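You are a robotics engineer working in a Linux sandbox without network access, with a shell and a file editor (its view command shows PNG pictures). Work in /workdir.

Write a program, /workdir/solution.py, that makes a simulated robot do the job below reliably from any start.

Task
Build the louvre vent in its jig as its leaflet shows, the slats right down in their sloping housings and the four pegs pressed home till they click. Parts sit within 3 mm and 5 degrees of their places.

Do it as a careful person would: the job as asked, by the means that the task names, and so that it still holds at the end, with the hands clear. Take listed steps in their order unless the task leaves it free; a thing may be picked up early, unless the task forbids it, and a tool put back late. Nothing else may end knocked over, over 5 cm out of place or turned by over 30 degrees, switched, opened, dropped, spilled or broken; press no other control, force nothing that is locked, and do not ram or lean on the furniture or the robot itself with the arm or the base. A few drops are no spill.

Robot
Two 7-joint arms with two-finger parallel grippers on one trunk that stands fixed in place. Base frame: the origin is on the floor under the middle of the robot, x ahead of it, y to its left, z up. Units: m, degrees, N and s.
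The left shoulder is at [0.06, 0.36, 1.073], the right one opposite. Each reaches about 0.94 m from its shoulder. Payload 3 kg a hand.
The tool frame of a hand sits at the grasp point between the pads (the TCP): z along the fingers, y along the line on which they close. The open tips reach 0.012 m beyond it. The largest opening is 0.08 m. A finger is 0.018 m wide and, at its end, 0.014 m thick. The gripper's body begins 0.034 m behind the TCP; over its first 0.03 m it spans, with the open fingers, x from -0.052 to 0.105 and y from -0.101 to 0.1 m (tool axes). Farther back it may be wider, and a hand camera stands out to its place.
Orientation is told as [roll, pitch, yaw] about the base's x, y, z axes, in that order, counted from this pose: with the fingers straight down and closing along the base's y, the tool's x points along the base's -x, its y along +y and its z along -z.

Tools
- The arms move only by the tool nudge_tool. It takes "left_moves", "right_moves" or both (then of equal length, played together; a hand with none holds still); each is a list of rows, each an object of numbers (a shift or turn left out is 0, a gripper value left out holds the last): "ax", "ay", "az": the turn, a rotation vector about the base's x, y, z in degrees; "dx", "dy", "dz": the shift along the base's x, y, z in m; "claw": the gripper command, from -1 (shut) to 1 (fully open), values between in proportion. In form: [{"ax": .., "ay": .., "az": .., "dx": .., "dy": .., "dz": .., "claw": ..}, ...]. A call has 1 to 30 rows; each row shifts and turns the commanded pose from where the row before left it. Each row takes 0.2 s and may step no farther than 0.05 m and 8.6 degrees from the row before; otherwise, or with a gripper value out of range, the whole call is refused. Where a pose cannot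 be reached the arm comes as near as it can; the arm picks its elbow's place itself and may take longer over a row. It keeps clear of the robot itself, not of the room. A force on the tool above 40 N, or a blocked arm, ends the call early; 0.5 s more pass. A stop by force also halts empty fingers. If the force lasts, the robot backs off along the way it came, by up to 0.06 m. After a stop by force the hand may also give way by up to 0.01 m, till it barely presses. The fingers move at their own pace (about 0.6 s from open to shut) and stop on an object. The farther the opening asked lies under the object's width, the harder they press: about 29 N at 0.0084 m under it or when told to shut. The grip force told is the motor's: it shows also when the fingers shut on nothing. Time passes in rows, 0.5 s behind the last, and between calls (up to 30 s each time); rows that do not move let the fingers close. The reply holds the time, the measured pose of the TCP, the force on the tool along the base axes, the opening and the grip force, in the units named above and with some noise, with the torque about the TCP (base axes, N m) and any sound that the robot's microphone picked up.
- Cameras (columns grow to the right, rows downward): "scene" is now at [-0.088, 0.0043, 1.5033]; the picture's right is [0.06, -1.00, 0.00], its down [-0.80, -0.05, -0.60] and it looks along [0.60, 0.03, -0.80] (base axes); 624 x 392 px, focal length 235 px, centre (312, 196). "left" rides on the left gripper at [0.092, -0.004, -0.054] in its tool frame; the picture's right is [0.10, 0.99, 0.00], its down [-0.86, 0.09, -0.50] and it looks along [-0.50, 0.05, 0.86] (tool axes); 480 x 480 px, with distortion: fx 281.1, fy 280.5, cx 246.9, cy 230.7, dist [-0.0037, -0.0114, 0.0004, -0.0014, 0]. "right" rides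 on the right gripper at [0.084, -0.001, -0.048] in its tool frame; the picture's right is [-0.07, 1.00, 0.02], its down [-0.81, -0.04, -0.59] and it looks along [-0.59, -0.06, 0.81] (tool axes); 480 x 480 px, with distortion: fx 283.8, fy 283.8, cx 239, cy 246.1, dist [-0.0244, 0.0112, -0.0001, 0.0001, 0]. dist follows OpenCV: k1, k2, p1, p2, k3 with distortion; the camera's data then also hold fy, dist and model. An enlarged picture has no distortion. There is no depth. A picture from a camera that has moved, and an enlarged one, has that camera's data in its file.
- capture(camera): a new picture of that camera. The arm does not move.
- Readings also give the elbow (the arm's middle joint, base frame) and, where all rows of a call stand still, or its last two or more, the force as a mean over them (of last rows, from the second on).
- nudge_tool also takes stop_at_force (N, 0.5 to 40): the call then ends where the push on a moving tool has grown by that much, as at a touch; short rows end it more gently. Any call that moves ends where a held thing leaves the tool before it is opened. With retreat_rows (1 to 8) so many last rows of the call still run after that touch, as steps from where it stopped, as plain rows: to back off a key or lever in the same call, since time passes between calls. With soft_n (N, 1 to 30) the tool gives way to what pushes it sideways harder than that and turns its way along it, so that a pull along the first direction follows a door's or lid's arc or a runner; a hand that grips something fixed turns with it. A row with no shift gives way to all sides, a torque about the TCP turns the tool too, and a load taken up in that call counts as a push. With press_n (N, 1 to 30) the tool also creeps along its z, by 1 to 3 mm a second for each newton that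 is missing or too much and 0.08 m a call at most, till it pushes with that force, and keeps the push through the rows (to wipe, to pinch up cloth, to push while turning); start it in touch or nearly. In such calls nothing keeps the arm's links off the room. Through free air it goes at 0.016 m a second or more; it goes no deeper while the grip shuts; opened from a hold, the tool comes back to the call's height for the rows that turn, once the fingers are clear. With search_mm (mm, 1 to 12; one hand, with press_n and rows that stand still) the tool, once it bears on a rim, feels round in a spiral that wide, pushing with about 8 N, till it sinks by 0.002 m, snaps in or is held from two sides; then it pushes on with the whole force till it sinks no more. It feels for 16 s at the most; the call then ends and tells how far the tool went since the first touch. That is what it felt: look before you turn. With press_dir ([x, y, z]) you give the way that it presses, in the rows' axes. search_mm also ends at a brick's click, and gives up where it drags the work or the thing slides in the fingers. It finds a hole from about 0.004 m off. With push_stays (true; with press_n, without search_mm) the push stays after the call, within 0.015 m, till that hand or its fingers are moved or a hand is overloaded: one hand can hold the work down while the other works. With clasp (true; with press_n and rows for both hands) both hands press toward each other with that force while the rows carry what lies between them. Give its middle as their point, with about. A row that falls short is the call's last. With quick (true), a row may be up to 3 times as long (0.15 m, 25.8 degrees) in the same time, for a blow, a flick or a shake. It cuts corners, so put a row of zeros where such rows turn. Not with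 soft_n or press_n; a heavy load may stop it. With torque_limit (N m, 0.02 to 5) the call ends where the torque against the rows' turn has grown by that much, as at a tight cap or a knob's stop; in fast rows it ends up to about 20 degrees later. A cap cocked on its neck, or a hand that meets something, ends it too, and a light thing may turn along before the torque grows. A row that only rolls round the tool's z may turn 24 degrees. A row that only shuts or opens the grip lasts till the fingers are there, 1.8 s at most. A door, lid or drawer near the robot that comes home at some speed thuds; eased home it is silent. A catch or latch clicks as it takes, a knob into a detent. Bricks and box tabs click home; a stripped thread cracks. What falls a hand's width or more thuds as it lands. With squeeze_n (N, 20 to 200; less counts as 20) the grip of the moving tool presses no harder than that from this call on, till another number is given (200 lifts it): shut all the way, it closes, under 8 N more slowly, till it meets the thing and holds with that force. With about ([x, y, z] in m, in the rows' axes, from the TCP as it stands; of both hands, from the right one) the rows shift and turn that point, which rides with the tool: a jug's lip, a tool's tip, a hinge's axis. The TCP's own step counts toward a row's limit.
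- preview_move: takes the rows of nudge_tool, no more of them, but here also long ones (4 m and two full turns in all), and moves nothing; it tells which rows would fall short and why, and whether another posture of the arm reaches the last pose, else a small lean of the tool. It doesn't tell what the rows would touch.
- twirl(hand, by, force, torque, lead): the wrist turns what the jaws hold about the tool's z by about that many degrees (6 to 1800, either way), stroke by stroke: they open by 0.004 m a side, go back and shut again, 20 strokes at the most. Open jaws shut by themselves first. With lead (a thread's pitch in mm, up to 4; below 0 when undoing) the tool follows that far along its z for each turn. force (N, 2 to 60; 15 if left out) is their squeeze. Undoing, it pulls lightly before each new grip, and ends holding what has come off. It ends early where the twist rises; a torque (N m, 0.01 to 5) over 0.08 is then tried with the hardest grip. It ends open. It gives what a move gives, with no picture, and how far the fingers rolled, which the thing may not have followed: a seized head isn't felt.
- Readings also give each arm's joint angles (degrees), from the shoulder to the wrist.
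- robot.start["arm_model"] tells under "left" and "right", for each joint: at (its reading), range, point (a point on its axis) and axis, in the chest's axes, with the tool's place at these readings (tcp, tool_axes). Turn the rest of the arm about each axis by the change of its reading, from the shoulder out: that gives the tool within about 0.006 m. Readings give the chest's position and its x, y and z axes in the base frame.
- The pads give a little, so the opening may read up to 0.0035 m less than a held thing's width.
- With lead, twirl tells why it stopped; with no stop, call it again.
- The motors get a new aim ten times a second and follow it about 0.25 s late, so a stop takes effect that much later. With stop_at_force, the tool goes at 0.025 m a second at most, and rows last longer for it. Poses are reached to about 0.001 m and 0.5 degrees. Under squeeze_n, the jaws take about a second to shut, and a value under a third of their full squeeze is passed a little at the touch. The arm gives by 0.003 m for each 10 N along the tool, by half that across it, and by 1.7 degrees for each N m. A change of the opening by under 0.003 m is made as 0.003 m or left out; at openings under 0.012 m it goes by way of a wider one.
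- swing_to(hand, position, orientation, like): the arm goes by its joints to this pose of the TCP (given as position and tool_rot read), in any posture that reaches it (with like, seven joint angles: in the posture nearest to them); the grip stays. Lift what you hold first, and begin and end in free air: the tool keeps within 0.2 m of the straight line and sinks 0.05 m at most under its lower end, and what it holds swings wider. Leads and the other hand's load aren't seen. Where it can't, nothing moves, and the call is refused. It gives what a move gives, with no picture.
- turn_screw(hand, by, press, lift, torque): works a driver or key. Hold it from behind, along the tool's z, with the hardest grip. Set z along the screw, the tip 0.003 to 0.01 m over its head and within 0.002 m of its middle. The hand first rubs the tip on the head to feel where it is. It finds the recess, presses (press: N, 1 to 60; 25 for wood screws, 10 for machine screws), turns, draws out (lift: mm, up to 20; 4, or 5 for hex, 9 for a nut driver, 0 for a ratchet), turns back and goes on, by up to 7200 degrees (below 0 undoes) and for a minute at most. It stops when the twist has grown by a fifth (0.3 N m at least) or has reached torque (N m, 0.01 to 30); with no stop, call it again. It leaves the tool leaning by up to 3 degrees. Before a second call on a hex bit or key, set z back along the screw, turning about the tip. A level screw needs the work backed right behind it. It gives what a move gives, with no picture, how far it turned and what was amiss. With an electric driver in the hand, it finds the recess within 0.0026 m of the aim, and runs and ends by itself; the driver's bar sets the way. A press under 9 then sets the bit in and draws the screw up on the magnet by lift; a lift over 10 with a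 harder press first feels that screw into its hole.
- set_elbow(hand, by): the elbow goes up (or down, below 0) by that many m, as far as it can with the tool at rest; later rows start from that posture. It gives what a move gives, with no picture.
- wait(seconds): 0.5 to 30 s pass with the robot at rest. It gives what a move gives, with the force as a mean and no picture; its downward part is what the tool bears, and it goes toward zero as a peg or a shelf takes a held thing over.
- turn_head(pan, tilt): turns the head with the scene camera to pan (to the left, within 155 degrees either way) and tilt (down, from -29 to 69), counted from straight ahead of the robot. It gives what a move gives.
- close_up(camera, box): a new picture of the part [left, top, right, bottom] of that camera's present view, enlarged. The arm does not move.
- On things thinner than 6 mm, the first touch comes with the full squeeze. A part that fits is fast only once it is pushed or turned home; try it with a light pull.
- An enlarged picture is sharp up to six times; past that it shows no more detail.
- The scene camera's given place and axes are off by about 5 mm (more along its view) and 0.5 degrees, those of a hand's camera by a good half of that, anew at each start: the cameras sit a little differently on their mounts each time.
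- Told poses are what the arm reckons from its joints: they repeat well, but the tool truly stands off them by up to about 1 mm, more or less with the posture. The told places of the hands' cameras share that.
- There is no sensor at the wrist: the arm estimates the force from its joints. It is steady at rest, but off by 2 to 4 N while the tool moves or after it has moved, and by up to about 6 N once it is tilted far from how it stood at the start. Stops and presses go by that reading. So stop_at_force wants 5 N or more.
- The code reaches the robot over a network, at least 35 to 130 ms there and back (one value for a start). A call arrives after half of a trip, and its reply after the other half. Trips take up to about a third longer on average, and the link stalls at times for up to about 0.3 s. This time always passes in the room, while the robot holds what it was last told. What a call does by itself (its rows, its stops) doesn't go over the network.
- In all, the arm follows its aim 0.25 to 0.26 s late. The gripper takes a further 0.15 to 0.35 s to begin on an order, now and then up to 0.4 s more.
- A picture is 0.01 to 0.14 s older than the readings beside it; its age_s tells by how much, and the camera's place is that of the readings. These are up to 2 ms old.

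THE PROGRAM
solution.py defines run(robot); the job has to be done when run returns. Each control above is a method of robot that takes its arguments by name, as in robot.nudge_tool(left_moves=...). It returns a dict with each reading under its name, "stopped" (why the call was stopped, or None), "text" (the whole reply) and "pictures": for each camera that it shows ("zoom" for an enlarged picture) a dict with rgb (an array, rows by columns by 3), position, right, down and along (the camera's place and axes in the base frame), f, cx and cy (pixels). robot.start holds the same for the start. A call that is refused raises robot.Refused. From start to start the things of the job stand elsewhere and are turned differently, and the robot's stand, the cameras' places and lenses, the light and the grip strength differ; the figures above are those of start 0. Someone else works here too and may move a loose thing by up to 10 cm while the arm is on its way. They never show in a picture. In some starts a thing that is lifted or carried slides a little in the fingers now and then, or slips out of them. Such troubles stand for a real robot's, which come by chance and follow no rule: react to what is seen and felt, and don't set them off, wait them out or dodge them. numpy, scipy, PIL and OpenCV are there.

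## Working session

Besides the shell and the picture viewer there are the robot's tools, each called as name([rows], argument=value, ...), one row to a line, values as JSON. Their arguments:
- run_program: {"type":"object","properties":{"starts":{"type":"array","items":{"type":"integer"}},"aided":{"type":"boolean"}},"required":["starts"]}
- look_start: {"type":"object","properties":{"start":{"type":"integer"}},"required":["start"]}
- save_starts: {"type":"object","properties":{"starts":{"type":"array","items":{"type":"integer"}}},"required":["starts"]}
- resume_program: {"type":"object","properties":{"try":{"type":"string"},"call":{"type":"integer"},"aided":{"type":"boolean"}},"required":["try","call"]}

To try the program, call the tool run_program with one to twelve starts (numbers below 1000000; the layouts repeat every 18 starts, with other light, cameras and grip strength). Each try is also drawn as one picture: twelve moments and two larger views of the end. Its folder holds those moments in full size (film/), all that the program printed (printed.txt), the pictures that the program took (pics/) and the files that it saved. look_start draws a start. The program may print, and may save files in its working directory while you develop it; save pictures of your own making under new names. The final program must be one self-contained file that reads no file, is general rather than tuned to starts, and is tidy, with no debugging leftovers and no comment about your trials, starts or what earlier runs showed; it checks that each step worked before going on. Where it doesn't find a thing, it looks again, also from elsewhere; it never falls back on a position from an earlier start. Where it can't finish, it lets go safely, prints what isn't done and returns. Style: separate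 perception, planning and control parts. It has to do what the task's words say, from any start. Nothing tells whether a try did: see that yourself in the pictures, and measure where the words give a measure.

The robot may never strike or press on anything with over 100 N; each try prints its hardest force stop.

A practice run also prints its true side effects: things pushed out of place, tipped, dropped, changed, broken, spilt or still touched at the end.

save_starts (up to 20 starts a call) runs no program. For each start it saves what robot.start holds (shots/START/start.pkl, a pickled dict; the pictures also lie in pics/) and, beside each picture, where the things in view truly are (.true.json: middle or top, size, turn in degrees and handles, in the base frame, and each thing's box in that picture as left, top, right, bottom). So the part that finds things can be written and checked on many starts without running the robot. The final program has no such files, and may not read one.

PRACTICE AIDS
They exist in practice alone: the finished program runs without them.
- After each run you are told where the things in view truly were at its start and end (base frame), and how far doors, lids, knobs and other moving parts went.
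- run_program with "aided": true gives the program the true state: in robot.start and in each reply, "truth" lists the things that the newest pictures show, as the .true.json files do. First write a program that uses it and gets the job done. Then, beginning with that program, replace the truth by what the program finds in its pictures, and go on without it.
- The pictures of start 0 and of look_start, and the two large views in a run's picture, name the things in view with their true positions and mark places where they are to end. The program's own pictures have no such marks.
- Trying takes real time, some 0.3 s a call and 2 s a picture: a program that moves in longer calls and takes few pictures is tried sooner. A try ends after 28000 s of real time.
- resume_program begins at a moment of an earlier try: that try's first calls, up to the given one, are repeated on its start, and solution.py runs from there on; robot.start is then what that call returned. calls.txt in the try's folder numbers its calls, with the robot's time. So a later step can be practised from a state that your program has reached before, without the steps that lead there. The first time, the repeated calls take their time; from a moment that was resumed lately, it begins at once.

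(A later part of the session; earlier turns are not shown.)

View /workdir/pics/a.png

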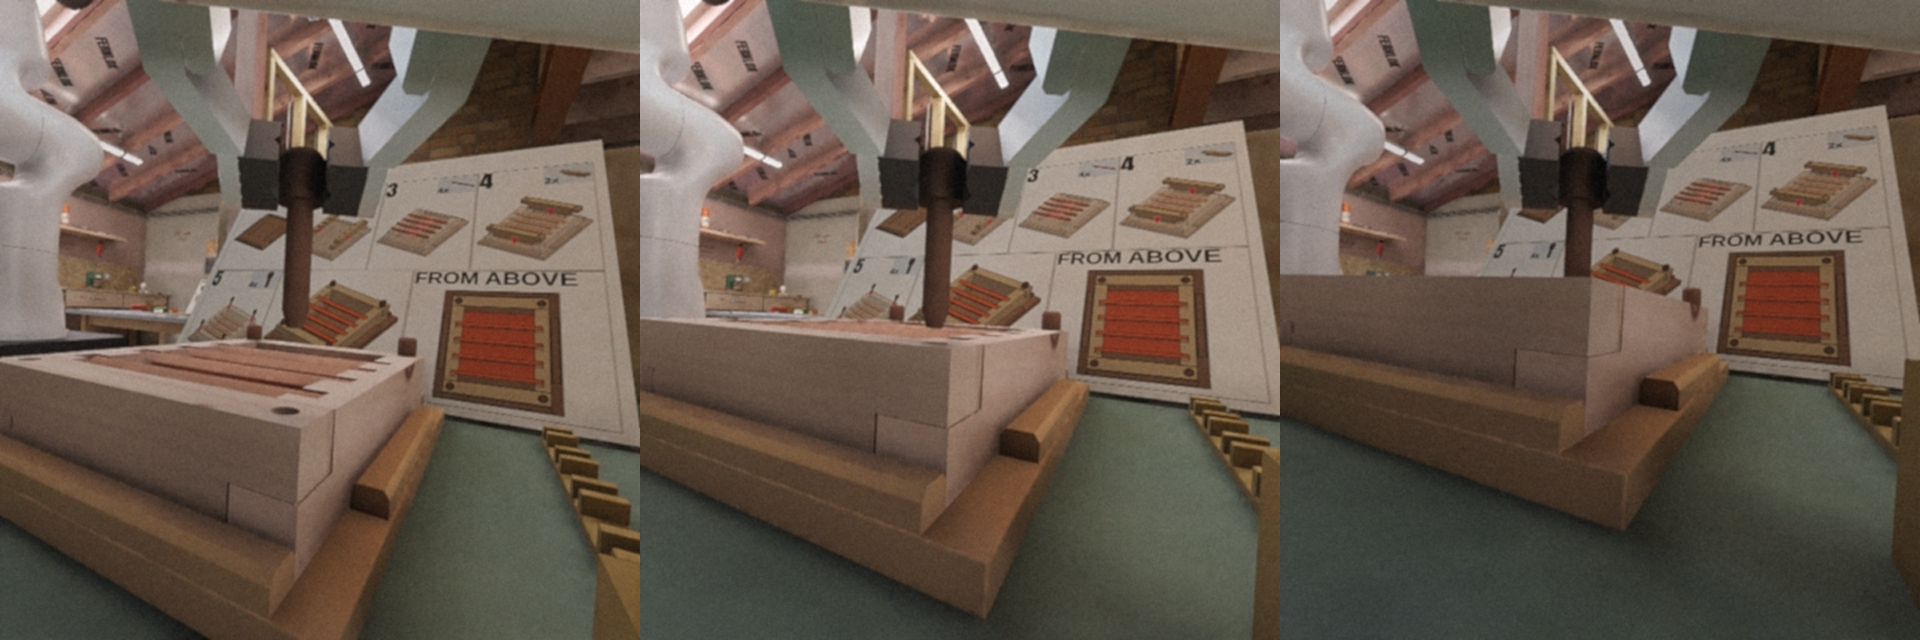

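View /workdir/runs/061_start7217/film.png

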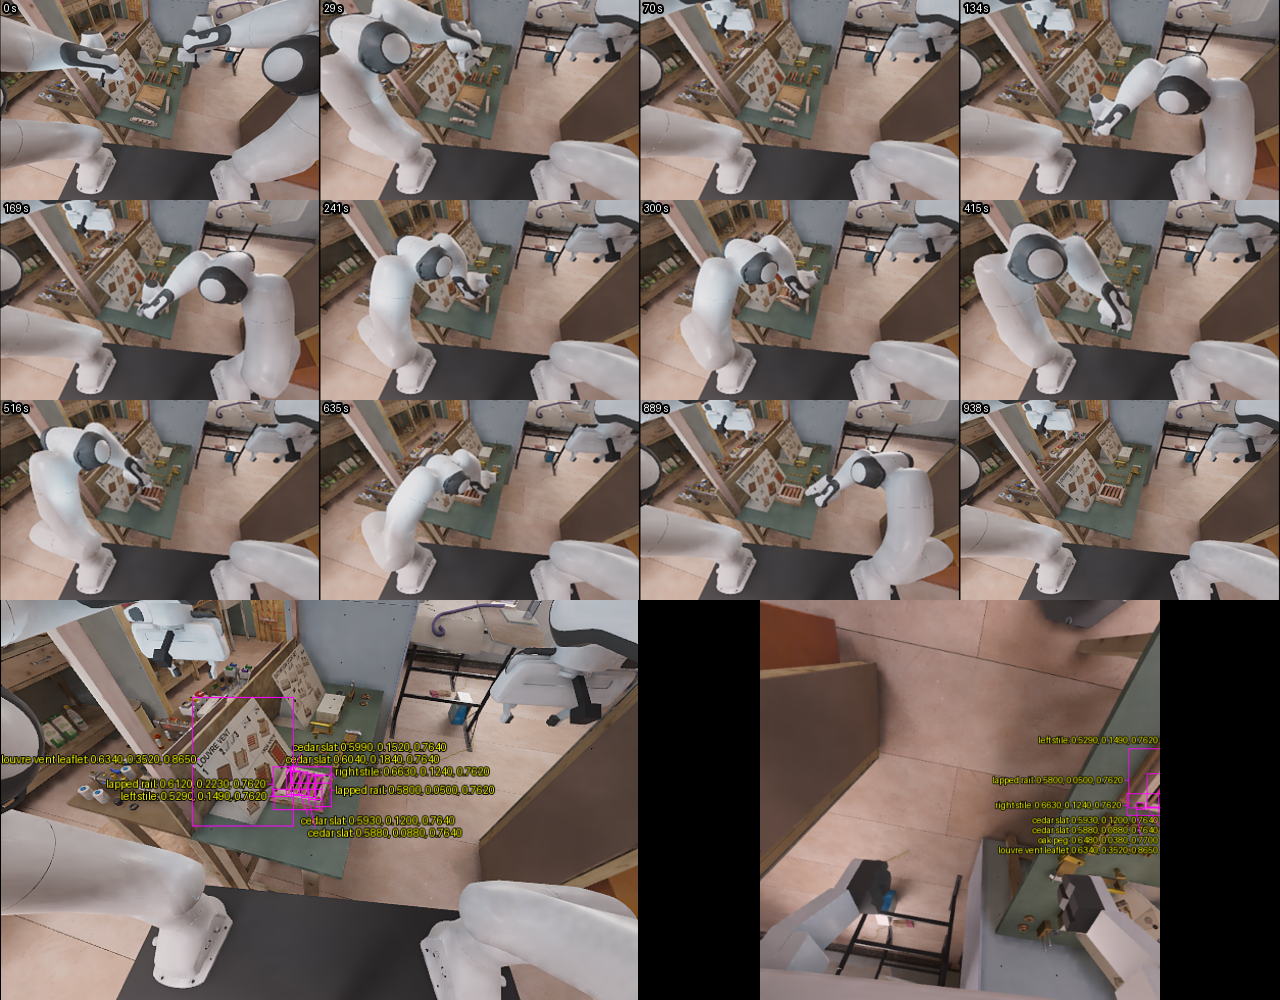

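run_program(starts=[7200,7201,7202,7203,7204,7205])

```text
start 7200: the program ran to its end; ended at 1107 s after 712 calls; force stops 0; side effects: none; picture: runs/062_start7200/film.png
truly, at the start (base frame, m): left stile middle [0.363, 0.069, 0.738], turned -18.0 degrees; lapped rail middle [0.387, -0.118, 0.738], turned -5.0 degrees; right stile middle [0.282, 0.158, 0.738], turned -4.0 degrees; lapped rail middle [0.784, 0.027, 0.738], turned -179.0 degrees; cedar slat middle [0.781, 0.088, 0.742], turned 7.0 degrees; cedar slat middle [0.78, 0.127, 0.742], turned 4.0 degrees; cedar slat middle [0.776, 0.155, 0.742], turned 4.0 degrees; cedar slat middle [0.773, 0.198, 0.742], turned 4.0 degrees; oak peg middle [0.562, -0.076, 0.724], turned -112.0 degrees; oak peg middle [0.744, -0.072, 0.724], turned -97.0 degrees; oak peg middle [0.818, -0.034, 0.724], turned 103.0 degrees; oak peg middle [0.843, -0.099, 0.724], turned -110.0 degrees; louvre vent leaflet middle [0.551, 0.309, 0.854], turned 4.0 degrees; manifold leaflet middle [0.537, 0.531, 0.854], turned -176.0 degrees
truly, at the end (base frame, m): left stile middle [0.496, 0.086, 0.75], turned 4.0 degrees; lapped rail middle [0.559, 0.18, 0.75], turned 4.0 degrees; right stile middle [0.634, 0.095, 0.75], turned 4.0 degrees; lapped rail middle [0.571, 0.001, 0.75], turned -176.0 degrees; cedar slat middle [0.562, 0.14, 0.753], turned 4.0 degrees; cedar slat middle [0.564, 0.107, 0.753], turned 4.0 degrees; cedar slat middle [0.566, 0.074, 0.753], turned 4.0 degrees; cedar slat middle [0.569, 0.041, 0.753], turned 4.0 degrees; oak peg middle [0.502, -0.003, 0.759], turned -38.0 degrees; oak peg middle [0.49, 0.175, 0.759], turned -126.0 degrees; oak peg middle [0.628, 0.184, 0.759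], turned -75.0 degrees; oak peg middle [0.64, 0.006, 0.759], turned -45.0 degrees; louvre vent leaflet middle [0.551, 0.309, 0.854], turned 4.0 degrees
Setback: the fingers did not get the left stile.
Setback: the left arm was stopped on its way: stopped (left hand): the held thing left the tool; the commanded pose is now the measured one.
The louvre vent is built.

start 7201: the program ran to its end; ended at 1055 s after 657 calls; force stops 0; side effects: none; picture: runs/062_start7201/film.png
truly, at the start (base frame, m): left stile middle [0.62, -0.001, 0.736], turned -99.0 degrees; lapped rail middle [0.444, -0.05, 0.736], turned -18.0 degrees; right stile middle [0.298, 0.12, 0.736], turned 7.0 degrees; lapped rail middle [0.364, 0.121, 0.736], turned -84.0 degrees; cedar slat middle [0.787, 0.155, 0.74], turned 9.0 degrees; cedar slat middle [0.781, 0.199, 0.74], turned 9.0 degrees; cedar slat middle [0.774, 0.243, 0.74], turned 9.0 degrees; cedar slat middle [0.767, 0.287, 0.74], turned 9.0 degrees; oak peg middle [0.703, 0.035, 0.722], turned -23.0 degrees; oak peg middle [0.711, 0.104, 0.722], turned -70.0 degrees; oak peg middle [0.847, 0.063, 0.722], turned 31.0 degrees; oak peg middle [0.873, 0.132, 0.722], turned 125.0 degrees; louvre vent leaflet middle [0.536, 0.376, 0.85], turned 9.0 degrees; manifold leaflet middle [0.502, 0.596, 0.85], turned -171.0 degrees
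truly, at the end (base frame, m): left stile middle [0.498, 0.149, 0.749], turned 9.0 degrees; lapped rail middle [0.555, 0.251, 0.749], turned 9.0 degrees; right stile middle [0.64, 0.171, 0.749], turned 9.0 degrees; lapped rail middle [0.583, 0.069, 0.749], turned 9.0 degrees; cedar slat middle [0.562, 0.21, 0.752], turned 9.0 degrees; cedar slat middle [0.566, 0.177, 0.752], turned 9.0 degrees; cedar slat middle [0.572, 0.143, 0.752], turned 9.0 degrees; cedar slat middle [0.577, 0.109, 0.752], turned 9.0 degrees; oak peg middle [0.626, 0.262, 0.758], turned -77.0 degrees; oak peg middle [0.484, 0.24, 0.758], turned -152.0 degrees; oak peg middle [0.512, 0.058, 0.759], turned 161.0 degrees; oak peg middle [0.654, 0.08, 0.758], turned -78.0 degrees
The louvre vent is built.

start 7202: the program ran to its end; ended at 978 s after 605 calls; force stops 0; side effects: none; picture: runs/062_start7202/film.png
truly, at the start (base frame, m): left stile middle [0.438, 0.181, 0.739], turned -175.0 degrees; lapped rail middle [0.398, 0.015, 0.739], turned -176.0 degrees; right stile middle [0.602, 0.052, 0.739], turned -86.0 degrees; lapped rail middle [0.354, 0.155, 0.739], turned -87.0 degrees; cedar slat middle [0.788, 0.177, 0.738], turned 3.0 degrees; cedar slat middle [0.776, 0.25, 0.743], turned 8.0 degrees; cedar slat middle [0.77, 0.294, 0.743], turned 8.0 degrees; cedar slat middle [0.764, 0.338, 0.743], turned 8.0 degrees; oak peg middle [0.737, 0.019, 0.725], turned -128.0 degrees; oak peg middle [0.749, 0.103, 0.725], turned -123.0 degrees; oak peg middle [0.901, 0.2, 0.725], turned -125.0 degrees; oak peg middle [0.836, 0.084, 0.725], turned -137.0 degrees; louvre vent leaflet middle [0.534, 0.43, 0.854], turned 8.0 degrees; manifold leaflet middle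 [0.505, 0.651, 0.854], turned -172.0 degrees
truly, at the end (base frame, m): left stile middle [0.493, 0.204, 0.752], turned 8.0 degrees; lapped rail middle [0.552, 0.306, 0.752], turned -172.0 degrees; right stile middle [0.635, 0.223, 0.752], turned 8.0 degrees; lapped rail middle [0.576, 0.122, 0.752], turned 8.0 degrees; cedar slat middle [0.566, 0.196, 0.755], turned 8.0 degrees; cedar slat middle [0.558, 0.264, 0.755], turned 8.0 degrees; cedar slat middle [0.562, 0.23, 0.755], turned 8.0 degrees; cedar slat middle [0.571, 0.162, 0.755], turned 8.0 degrees; oak peg middle [0.623, 0.315, 0.761], turned -15.0 degrees; oak peg middle [0.647, 0.132, 0.761], turned 49.0 degrees; oak peg middle [0.505, 0.113, 0.761], turned -71.0 degrees; oak peg middle [0.481, 0.295, 0.761], turned -58.0 degrees
Setback: the left arm was stopped on its way: stopped (left hand): the held thing left the tool; the commanded pose is now the measured one.
The louvre vent is built.

start 7203: the program ran to its end; ended at 944 s after 629 calls; force stops 0; side effects: none; picture: runs/062_start7203/film.png
truly, at the start (base frame, m): left stile middle [0.485, 0.095, 0.733], turned -71.0 degrees; lapped rail middle [0.45, 0.202, 0.733], turned -102.0 degrees; right stile middle [0.311, 0.325, 0.733], turned 10.0 degrees; lapped rail middle [0.65, 0.153, 0.734], turned -122.0 degrees; cedar slat middle [0.812, 0.318, 0.737], turned 11.0 degrees; cedar slat middle [0.803, 0.377, 0.737], turned 13.0 degrees; cedar slat middle [0.795, 0.403, 0.737], turned 11.0 degrees; cedar slat middle [0.79, 0.427, 0.737], turned 12.0 degrees; oak peg middle [0.776, 0.194, 0.719], turned -71.0 degrees; oak peg middle [0.723, 0.285, 0.719], turned 5.0 degrees; oak peg middle [0.881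, 0.185, 0.719], turned -99.0 degrees; oak peg middle [0.887, 0.306, 0.719], turned 153.0 degrees; louvre vent leaflet middle [0.551, 0.525, 0.836], turned 11.0 degrees; manifold leaflet middle [0.512, 0.739, 0.836], turned -168.0 degrees
truly, at the end (base frame, m): left stile middle [0.526, 0.297, 0.745], turned 11.0 degrees; lapped rail middle [0.611, 0.223, 0.745], turned -169.0 degrees; right stile middle [0.663, 0.324, 0.745], turned 11.0 degrees; lapped rail middle [0.578, 0.399, 0.745], turned -169.0 degrees; cedar slat middle [0.585, 0.359, 0.748], turned 11.0 degrees; cedar slat middle [0.592, 0.327, 0.748], turned 11.0 degrees; cedar slat middle [0.598, 0.294, 0.748], turned 11.0 degrees; cedar slat middle [0.604, 0.262, 0.748], turned 11.0 degrees; oak peg middle [0.645, 0.412, 0.754], turned -30.0 degrees; oak peg middle [0.68, 0.236, 0.754], turned -100.0 degrees; oak peg middle [0.509, 0.385, 0.754], turned -96.0 degrees; oak peg middle [0.543, 0.209, 0.754], turned -92.0 degrees
The louvre vent is built.

start 7204: the program ran to its end; ended at 886 s after 574 calls; force stops 0; side effects: none; picture: runs/062_start7204/film.png
truly, at the start (base frame, m): left stile middle [0.378, 0.126, 0.738], turned -9.0 degrees; lapped rail middle [0.448, -0.069, 0.738], turned 174.0 degrees; right stile middle [0.279, 0.167, 0.738], turned -166.0 degrees; lapped rail middle [0.446, 0.05, 0.738], turned 90.0 degrees; cedar slat middle [0.784, 0.06, 0.737], turned -1.0 degrees; cedar slat middle [0.782, 0.122, 0.742], turned -2.0 degrees; cedar slat middle [0.783, 0.164, 0.742], turned -2.0 degrees; cedar slat middle [0.781, 0.191, 0.742], turned -1.0 degrees; oak peg middle [0.615, -0.068, 0.724], turned -38.0 degrees; oak peg middle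 [0.721, 0.01, 0.745], turned 127.0 degrees; oak peg middle [0.696, -0.081, 0.724], turned -56.0 degrees; oak peg middle [0.816, -0.025, 0.724], turned -141.0 degrees; louvre vent leaflet middle [0.573, 0.338, 0.853], turned -2.0 degrees; manifold leaflet middle [0.579, 0.56, 0.853], turned 178.0 degrees; brass bathroom bolt middle [0.895, -0.026, 0.741], turned -4.0 degrees
truly, at the end (base frame, m): left stile middle [0.499, 0.121, 0.75], turned -1.0 degrees; lapped rail middle [0.569, 0.206, 0.75], turned 178.0 degrees; right stile middle [0.634, 0.117, 0.75], turned -1.0 degrees; lapped rail middle [0.564, 0.032, 0.75], turned 178.0 degrees; cedar slat middle [0.567, 0.135, 0.753], turned -2.0 degrees; cedar slat middle [0.568, 0.167, 0.753], turned -2.0 degrees; cedar slat middle [0.567, 0.103, 0.753], turned -2.0 degrees; cedar slat middle [0.565, 0.07, 0.753], turned -2.0 degrees; oak peg middle [0.497, 0.034, 0.759], turned 125.0 degrees; oak peg middle [0.632, 0.03, 0.759], turned -129.0 degrees
Setback: the right stile is not where it was seen.
The louvre vent is built.

start 7205: the program ran to its end; ended at 1180 s after 702 calls; force stops 1, the hardest at 40 N; side effects: none; picture: runs/062_start7205/film.png
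truly, at the start (base frame, m): left stile middle [0.393, 0.102, 0.746], turned 9.0 degrees; lapped rail middle [0.504, -0.048, 0.746], turned 21.0 degrees; right stile middle [0.323, 0.043, 0.746], turned -165.0 degrees; lapped rail middle [0.669, -0.044, 0.747], turned -52.0 degrees; cedar slat middle [0.778, 0.117, 0.75], turned 7.0 degrees; cedar slat middle [0.773, 0.161, 0.75], turned 7.0 degrees; cedar slat middle [0.767, 0.204, 0.75], turned 7.0 degrees; cedar slat middle [0.761, 0.247, 0.75], turned 7.0 degrees; oak peg middle [0.756, -0.029, 0.732], turned 160.0 degrees; oak peg middle [0.835, -0.009, 0.732], turned 166.0 degrees; oak peg middle [0.849, 0.029, 0.732], turned 4.0 degrees; oak peg middle [0.882, 0.14, 0.732], turned -98.0 degrees; louvre vent leaflet middle [0.541, 0.344, 0.861], turned 8.0 degrees; manifold leaflet middle [0.503, 0.562, 0.861], turned -173.0 degrees
truly, at the end (base frame, m): left stile middle [0.491, 0.116, 0.759], turned 7.0 degrees; lapped rail middle [0.549, 0.214, 0.759], turned 7.0 degrees; right stile middle [0.63, 0.134, 0.759], turned 8.0 degrees; lapped rail middle [0.573, 0.036, 0.759], turned 7.0 degrees; cedar slat middle [0.554, 0.174, 0.761], turned 7.0 degrees; cedar slat middle [0.559, 0.141, 0.761], turned 7.0 degrees; cedar slat middle [0.564, 0.108, 0.761], turned 7.0 degrees; cedar slat middle [0.568, 0.075, 0.761], turned 7.0 degrees; oak peg middle [0.618, 0.223, 0.768], turned -73.0 degrees; oak peg middle [0.48, 0.205, 0.768], turned 175.0 degrees; oak peg middle [0.503, 0.027, 0.768], turned 175.0 degrees; oak peg middle [0.642, 0.045, 0.768], turned -55.0 degrees; louvre vent leaflet middle [0.541, 0.344, 0.861], turned 8.0 degrees
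Setback: the hand did not come away from the back left peg.
The louvre vent is built.
```

```bash
cd /workdir && python3 dev/pegcheck.py 062_start7204:0.502,0.208,0.770 062_start7204:0.637,0.204,0.770 062_start7205:0.48,0.205,0.779; for s in 7200 7202 7205; do echo == $s; grep -n -i -E "stopped|thud|left the tool" runs/062_start$s/calls.txt | cut -c1-260 | grep -v -i "grown" | head -20; done; head -5 runs/062_start7205/calls.txt | cut -c1-300
```

```text
== 7200
== 7202
== 7205
1 2.8 s nudge_tool
2 2.8 s close_up
3 4.5 s close_up
4 7.2 s swing_to
5 9.2 s swing_to
```

View /workdir/pics/a.png

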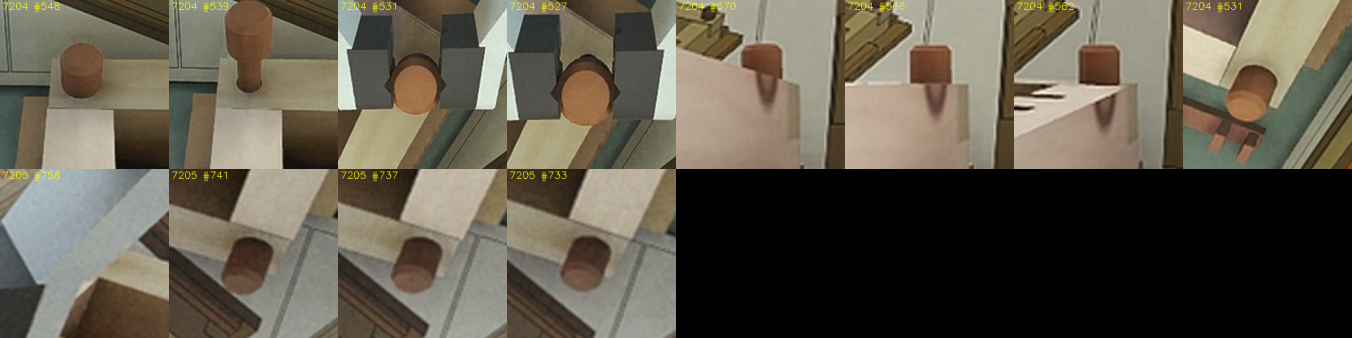

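View /workdir/runs/062_start7200/film.png

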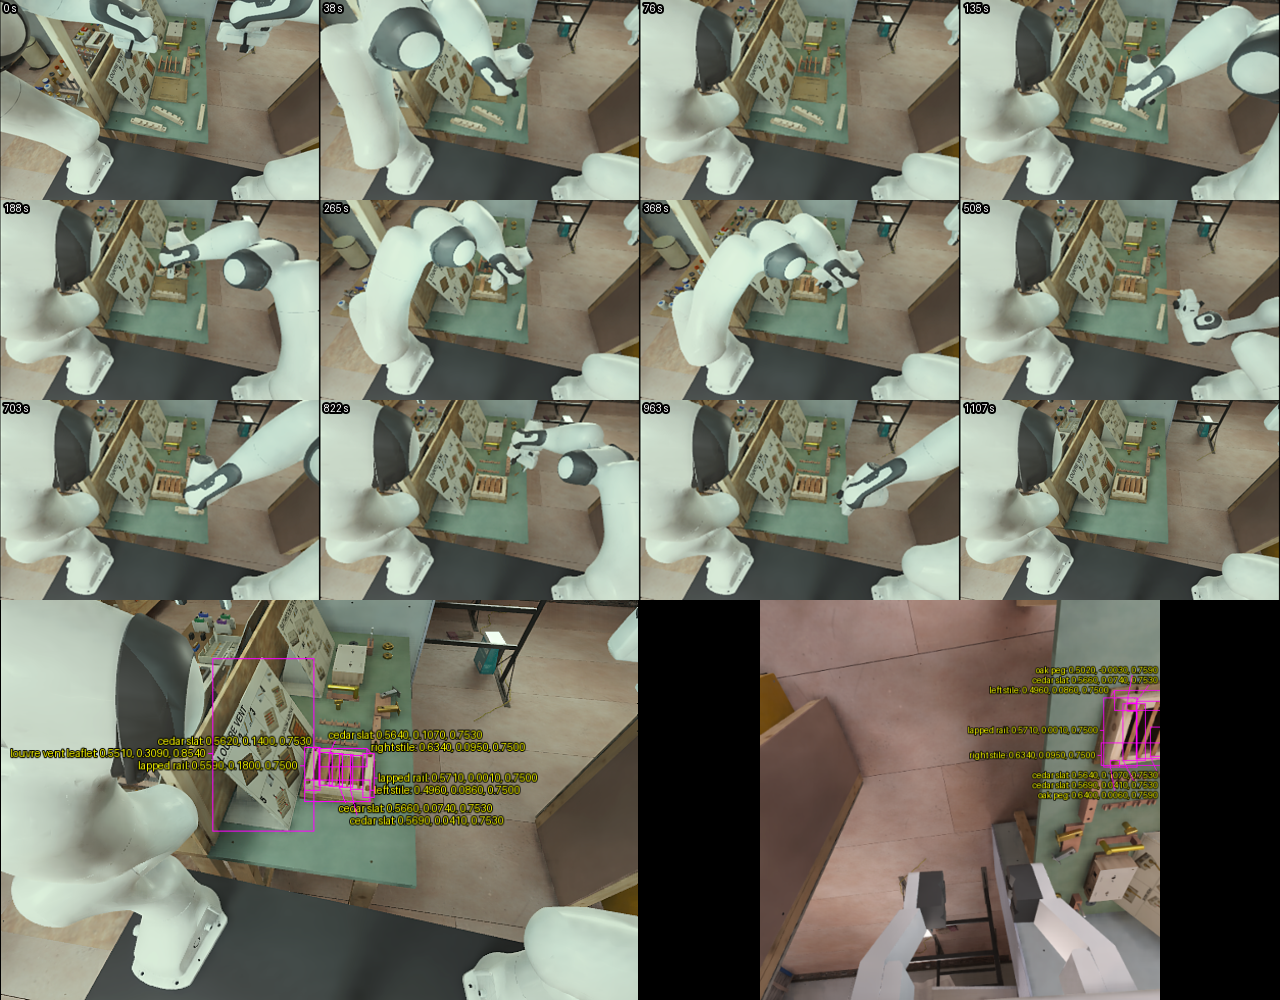

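View /workdir/runs/062_start7202/film.png

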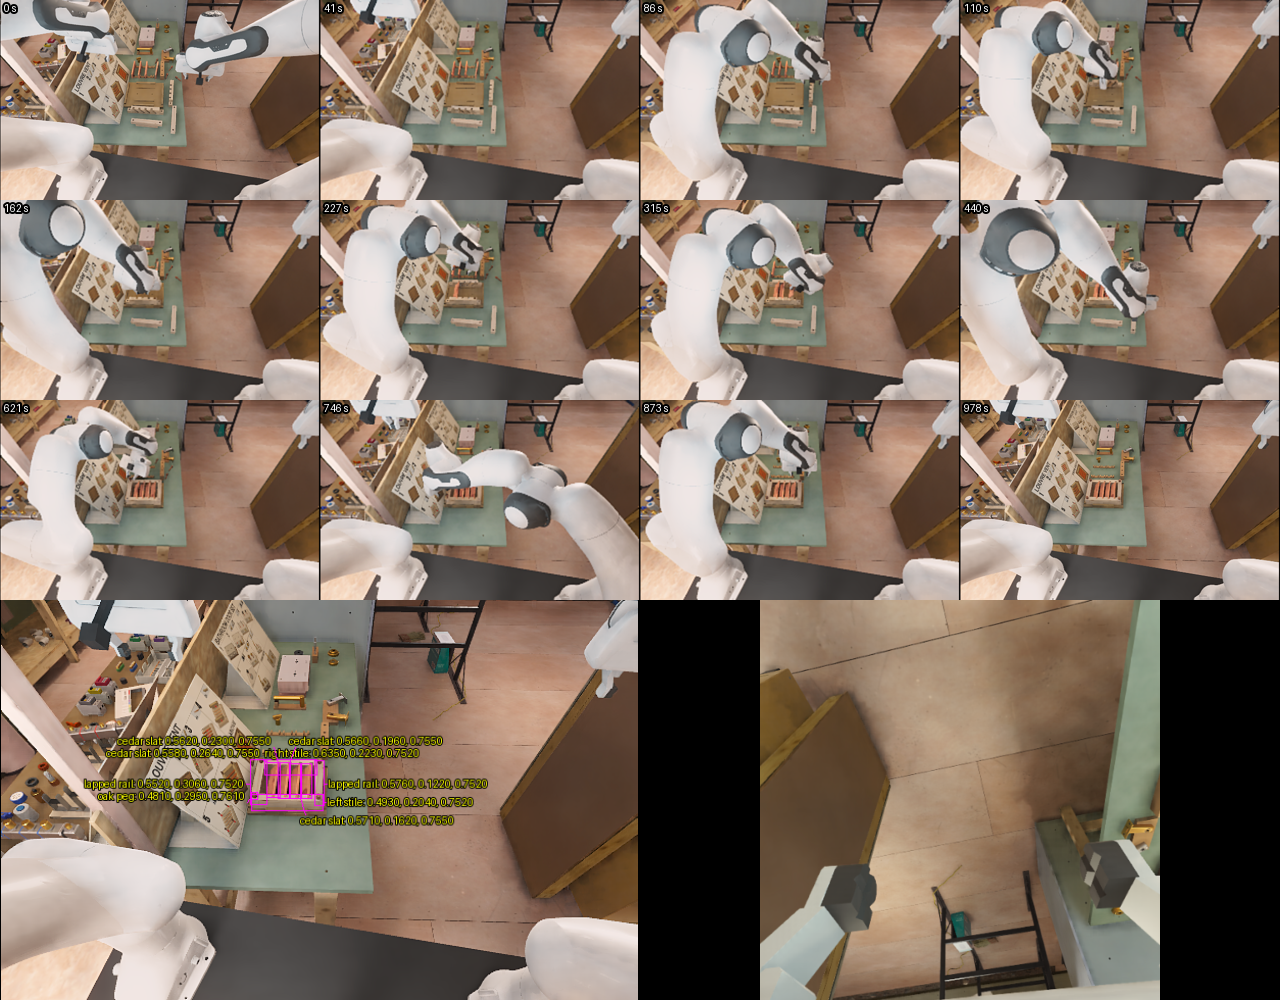

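```bash
cd /workdir && cmp solution.py runs/062_start7200/solution.py && cmp solution.py runs/061_start7206/solution.py && echo same; python3 -m py_compile solution.py && echo compiles; grep -n -i -E "truth|open\(|pickle|imwrite|imread|np\.(load|save)|TODO|debug|trial|start [0-9]" solution.py | head; grep -n "print(" solution.py; grep -n -E "^(import|from) " solution.py; for d in runs/061_start* runs/062_start*; do echo "$d: $(tr '\n' '|' < $d/printed.txt | cut -c1-420)"; done
```

```text
same
compiles
2030:    def open(self, opening):
2164:            arm.open(WIDE)
2215:            arm.open(WIDE)
2251:        arm.open(opening)
2255:            arm.open(opening)
2309:        arm.open(self.planner.opening_for(arm, arm.pose, width, landing.way, self.bench.obstacles()))
2418:        arm.open(WIDE)
2547:                print(f'Setback: {setback}.')
2567:            print(f'Stopped: {setback}.')
2569:    print(f"Not done: {', '.join(undone)}." if undone else 'The louvre vent is built.')
7:import itertools
8:from collections import Counter
9:from contextlib import suppress
10:from dataclasses import dataclass
11:from functools import cached_property
13:import cv2
14:import numpy as np
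15:from scipy.ndimage import binary_opening
16:from scipy.spatial.transform import Rotation
runs/061_start7206: Setback: the fingers met something on their way to the rail.|The louvre vent is built.|
runs/061_start7207: The louvre vent is built.|
runs/061_start7208: Setback: the slat did not come to rest on the stiles.|The louvre vent is built.|
runs/061_start7209: The louvre vent is built.|
runs/061_start7210: Setback: the right arm was stopped on its way: stopped (right hand): the held thing left the tool; the commanded pose is now the measured one.|Setback: the back rail is not found in its seat.|Setback: the back rail does not go in.|Setback: the front rail still stands 2.8 mm proud.|The louvre vent is built.|
runs/061_start7211: The louvre vent is built.|
runs/061_start7212: Setback: the peg is not where it was seen.|The louvre vent is built.|
runs/061_start7213: Setback: the peg is not where it was seen.|The louvre vent is built.|
runs/061_start7214: Setback: the left stile is not where it was seen.|The louvre vent is built.|
runs/061_start7215: Setback: the right stile is not where it was seen.|The louvre vent is built.|
runs/061_start7216: The louvre vent is built.|
runs/061_start7217: Setback: the right stile is not where it was seen.|The louvre vent is built.|
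runs/062_start7200: Setback: the fingers did not get the left stile.|Setback: the left arm was stopped on its way: stopped (left hand): the held thing left the tool; the commanded pose is now the measured one.|The louvre vent is built.|
runs/062_start7201: The louvre vent is built.|
runs/062_start7202: Setback: the left arm was stopped on its way: stopped (left hand): the held thing left the tool; the commanded pose is now the measured one.|The louvre vent is built.|
runs/062_start7203: The louvre vent is built.|
runs/062_start7204: Setback: the right stile is not where it was seen.|The louvre vent is built.|
runs/062_start7205: Setback: the hand did not come away from the back left peg.|The louvre vent is built.|
```

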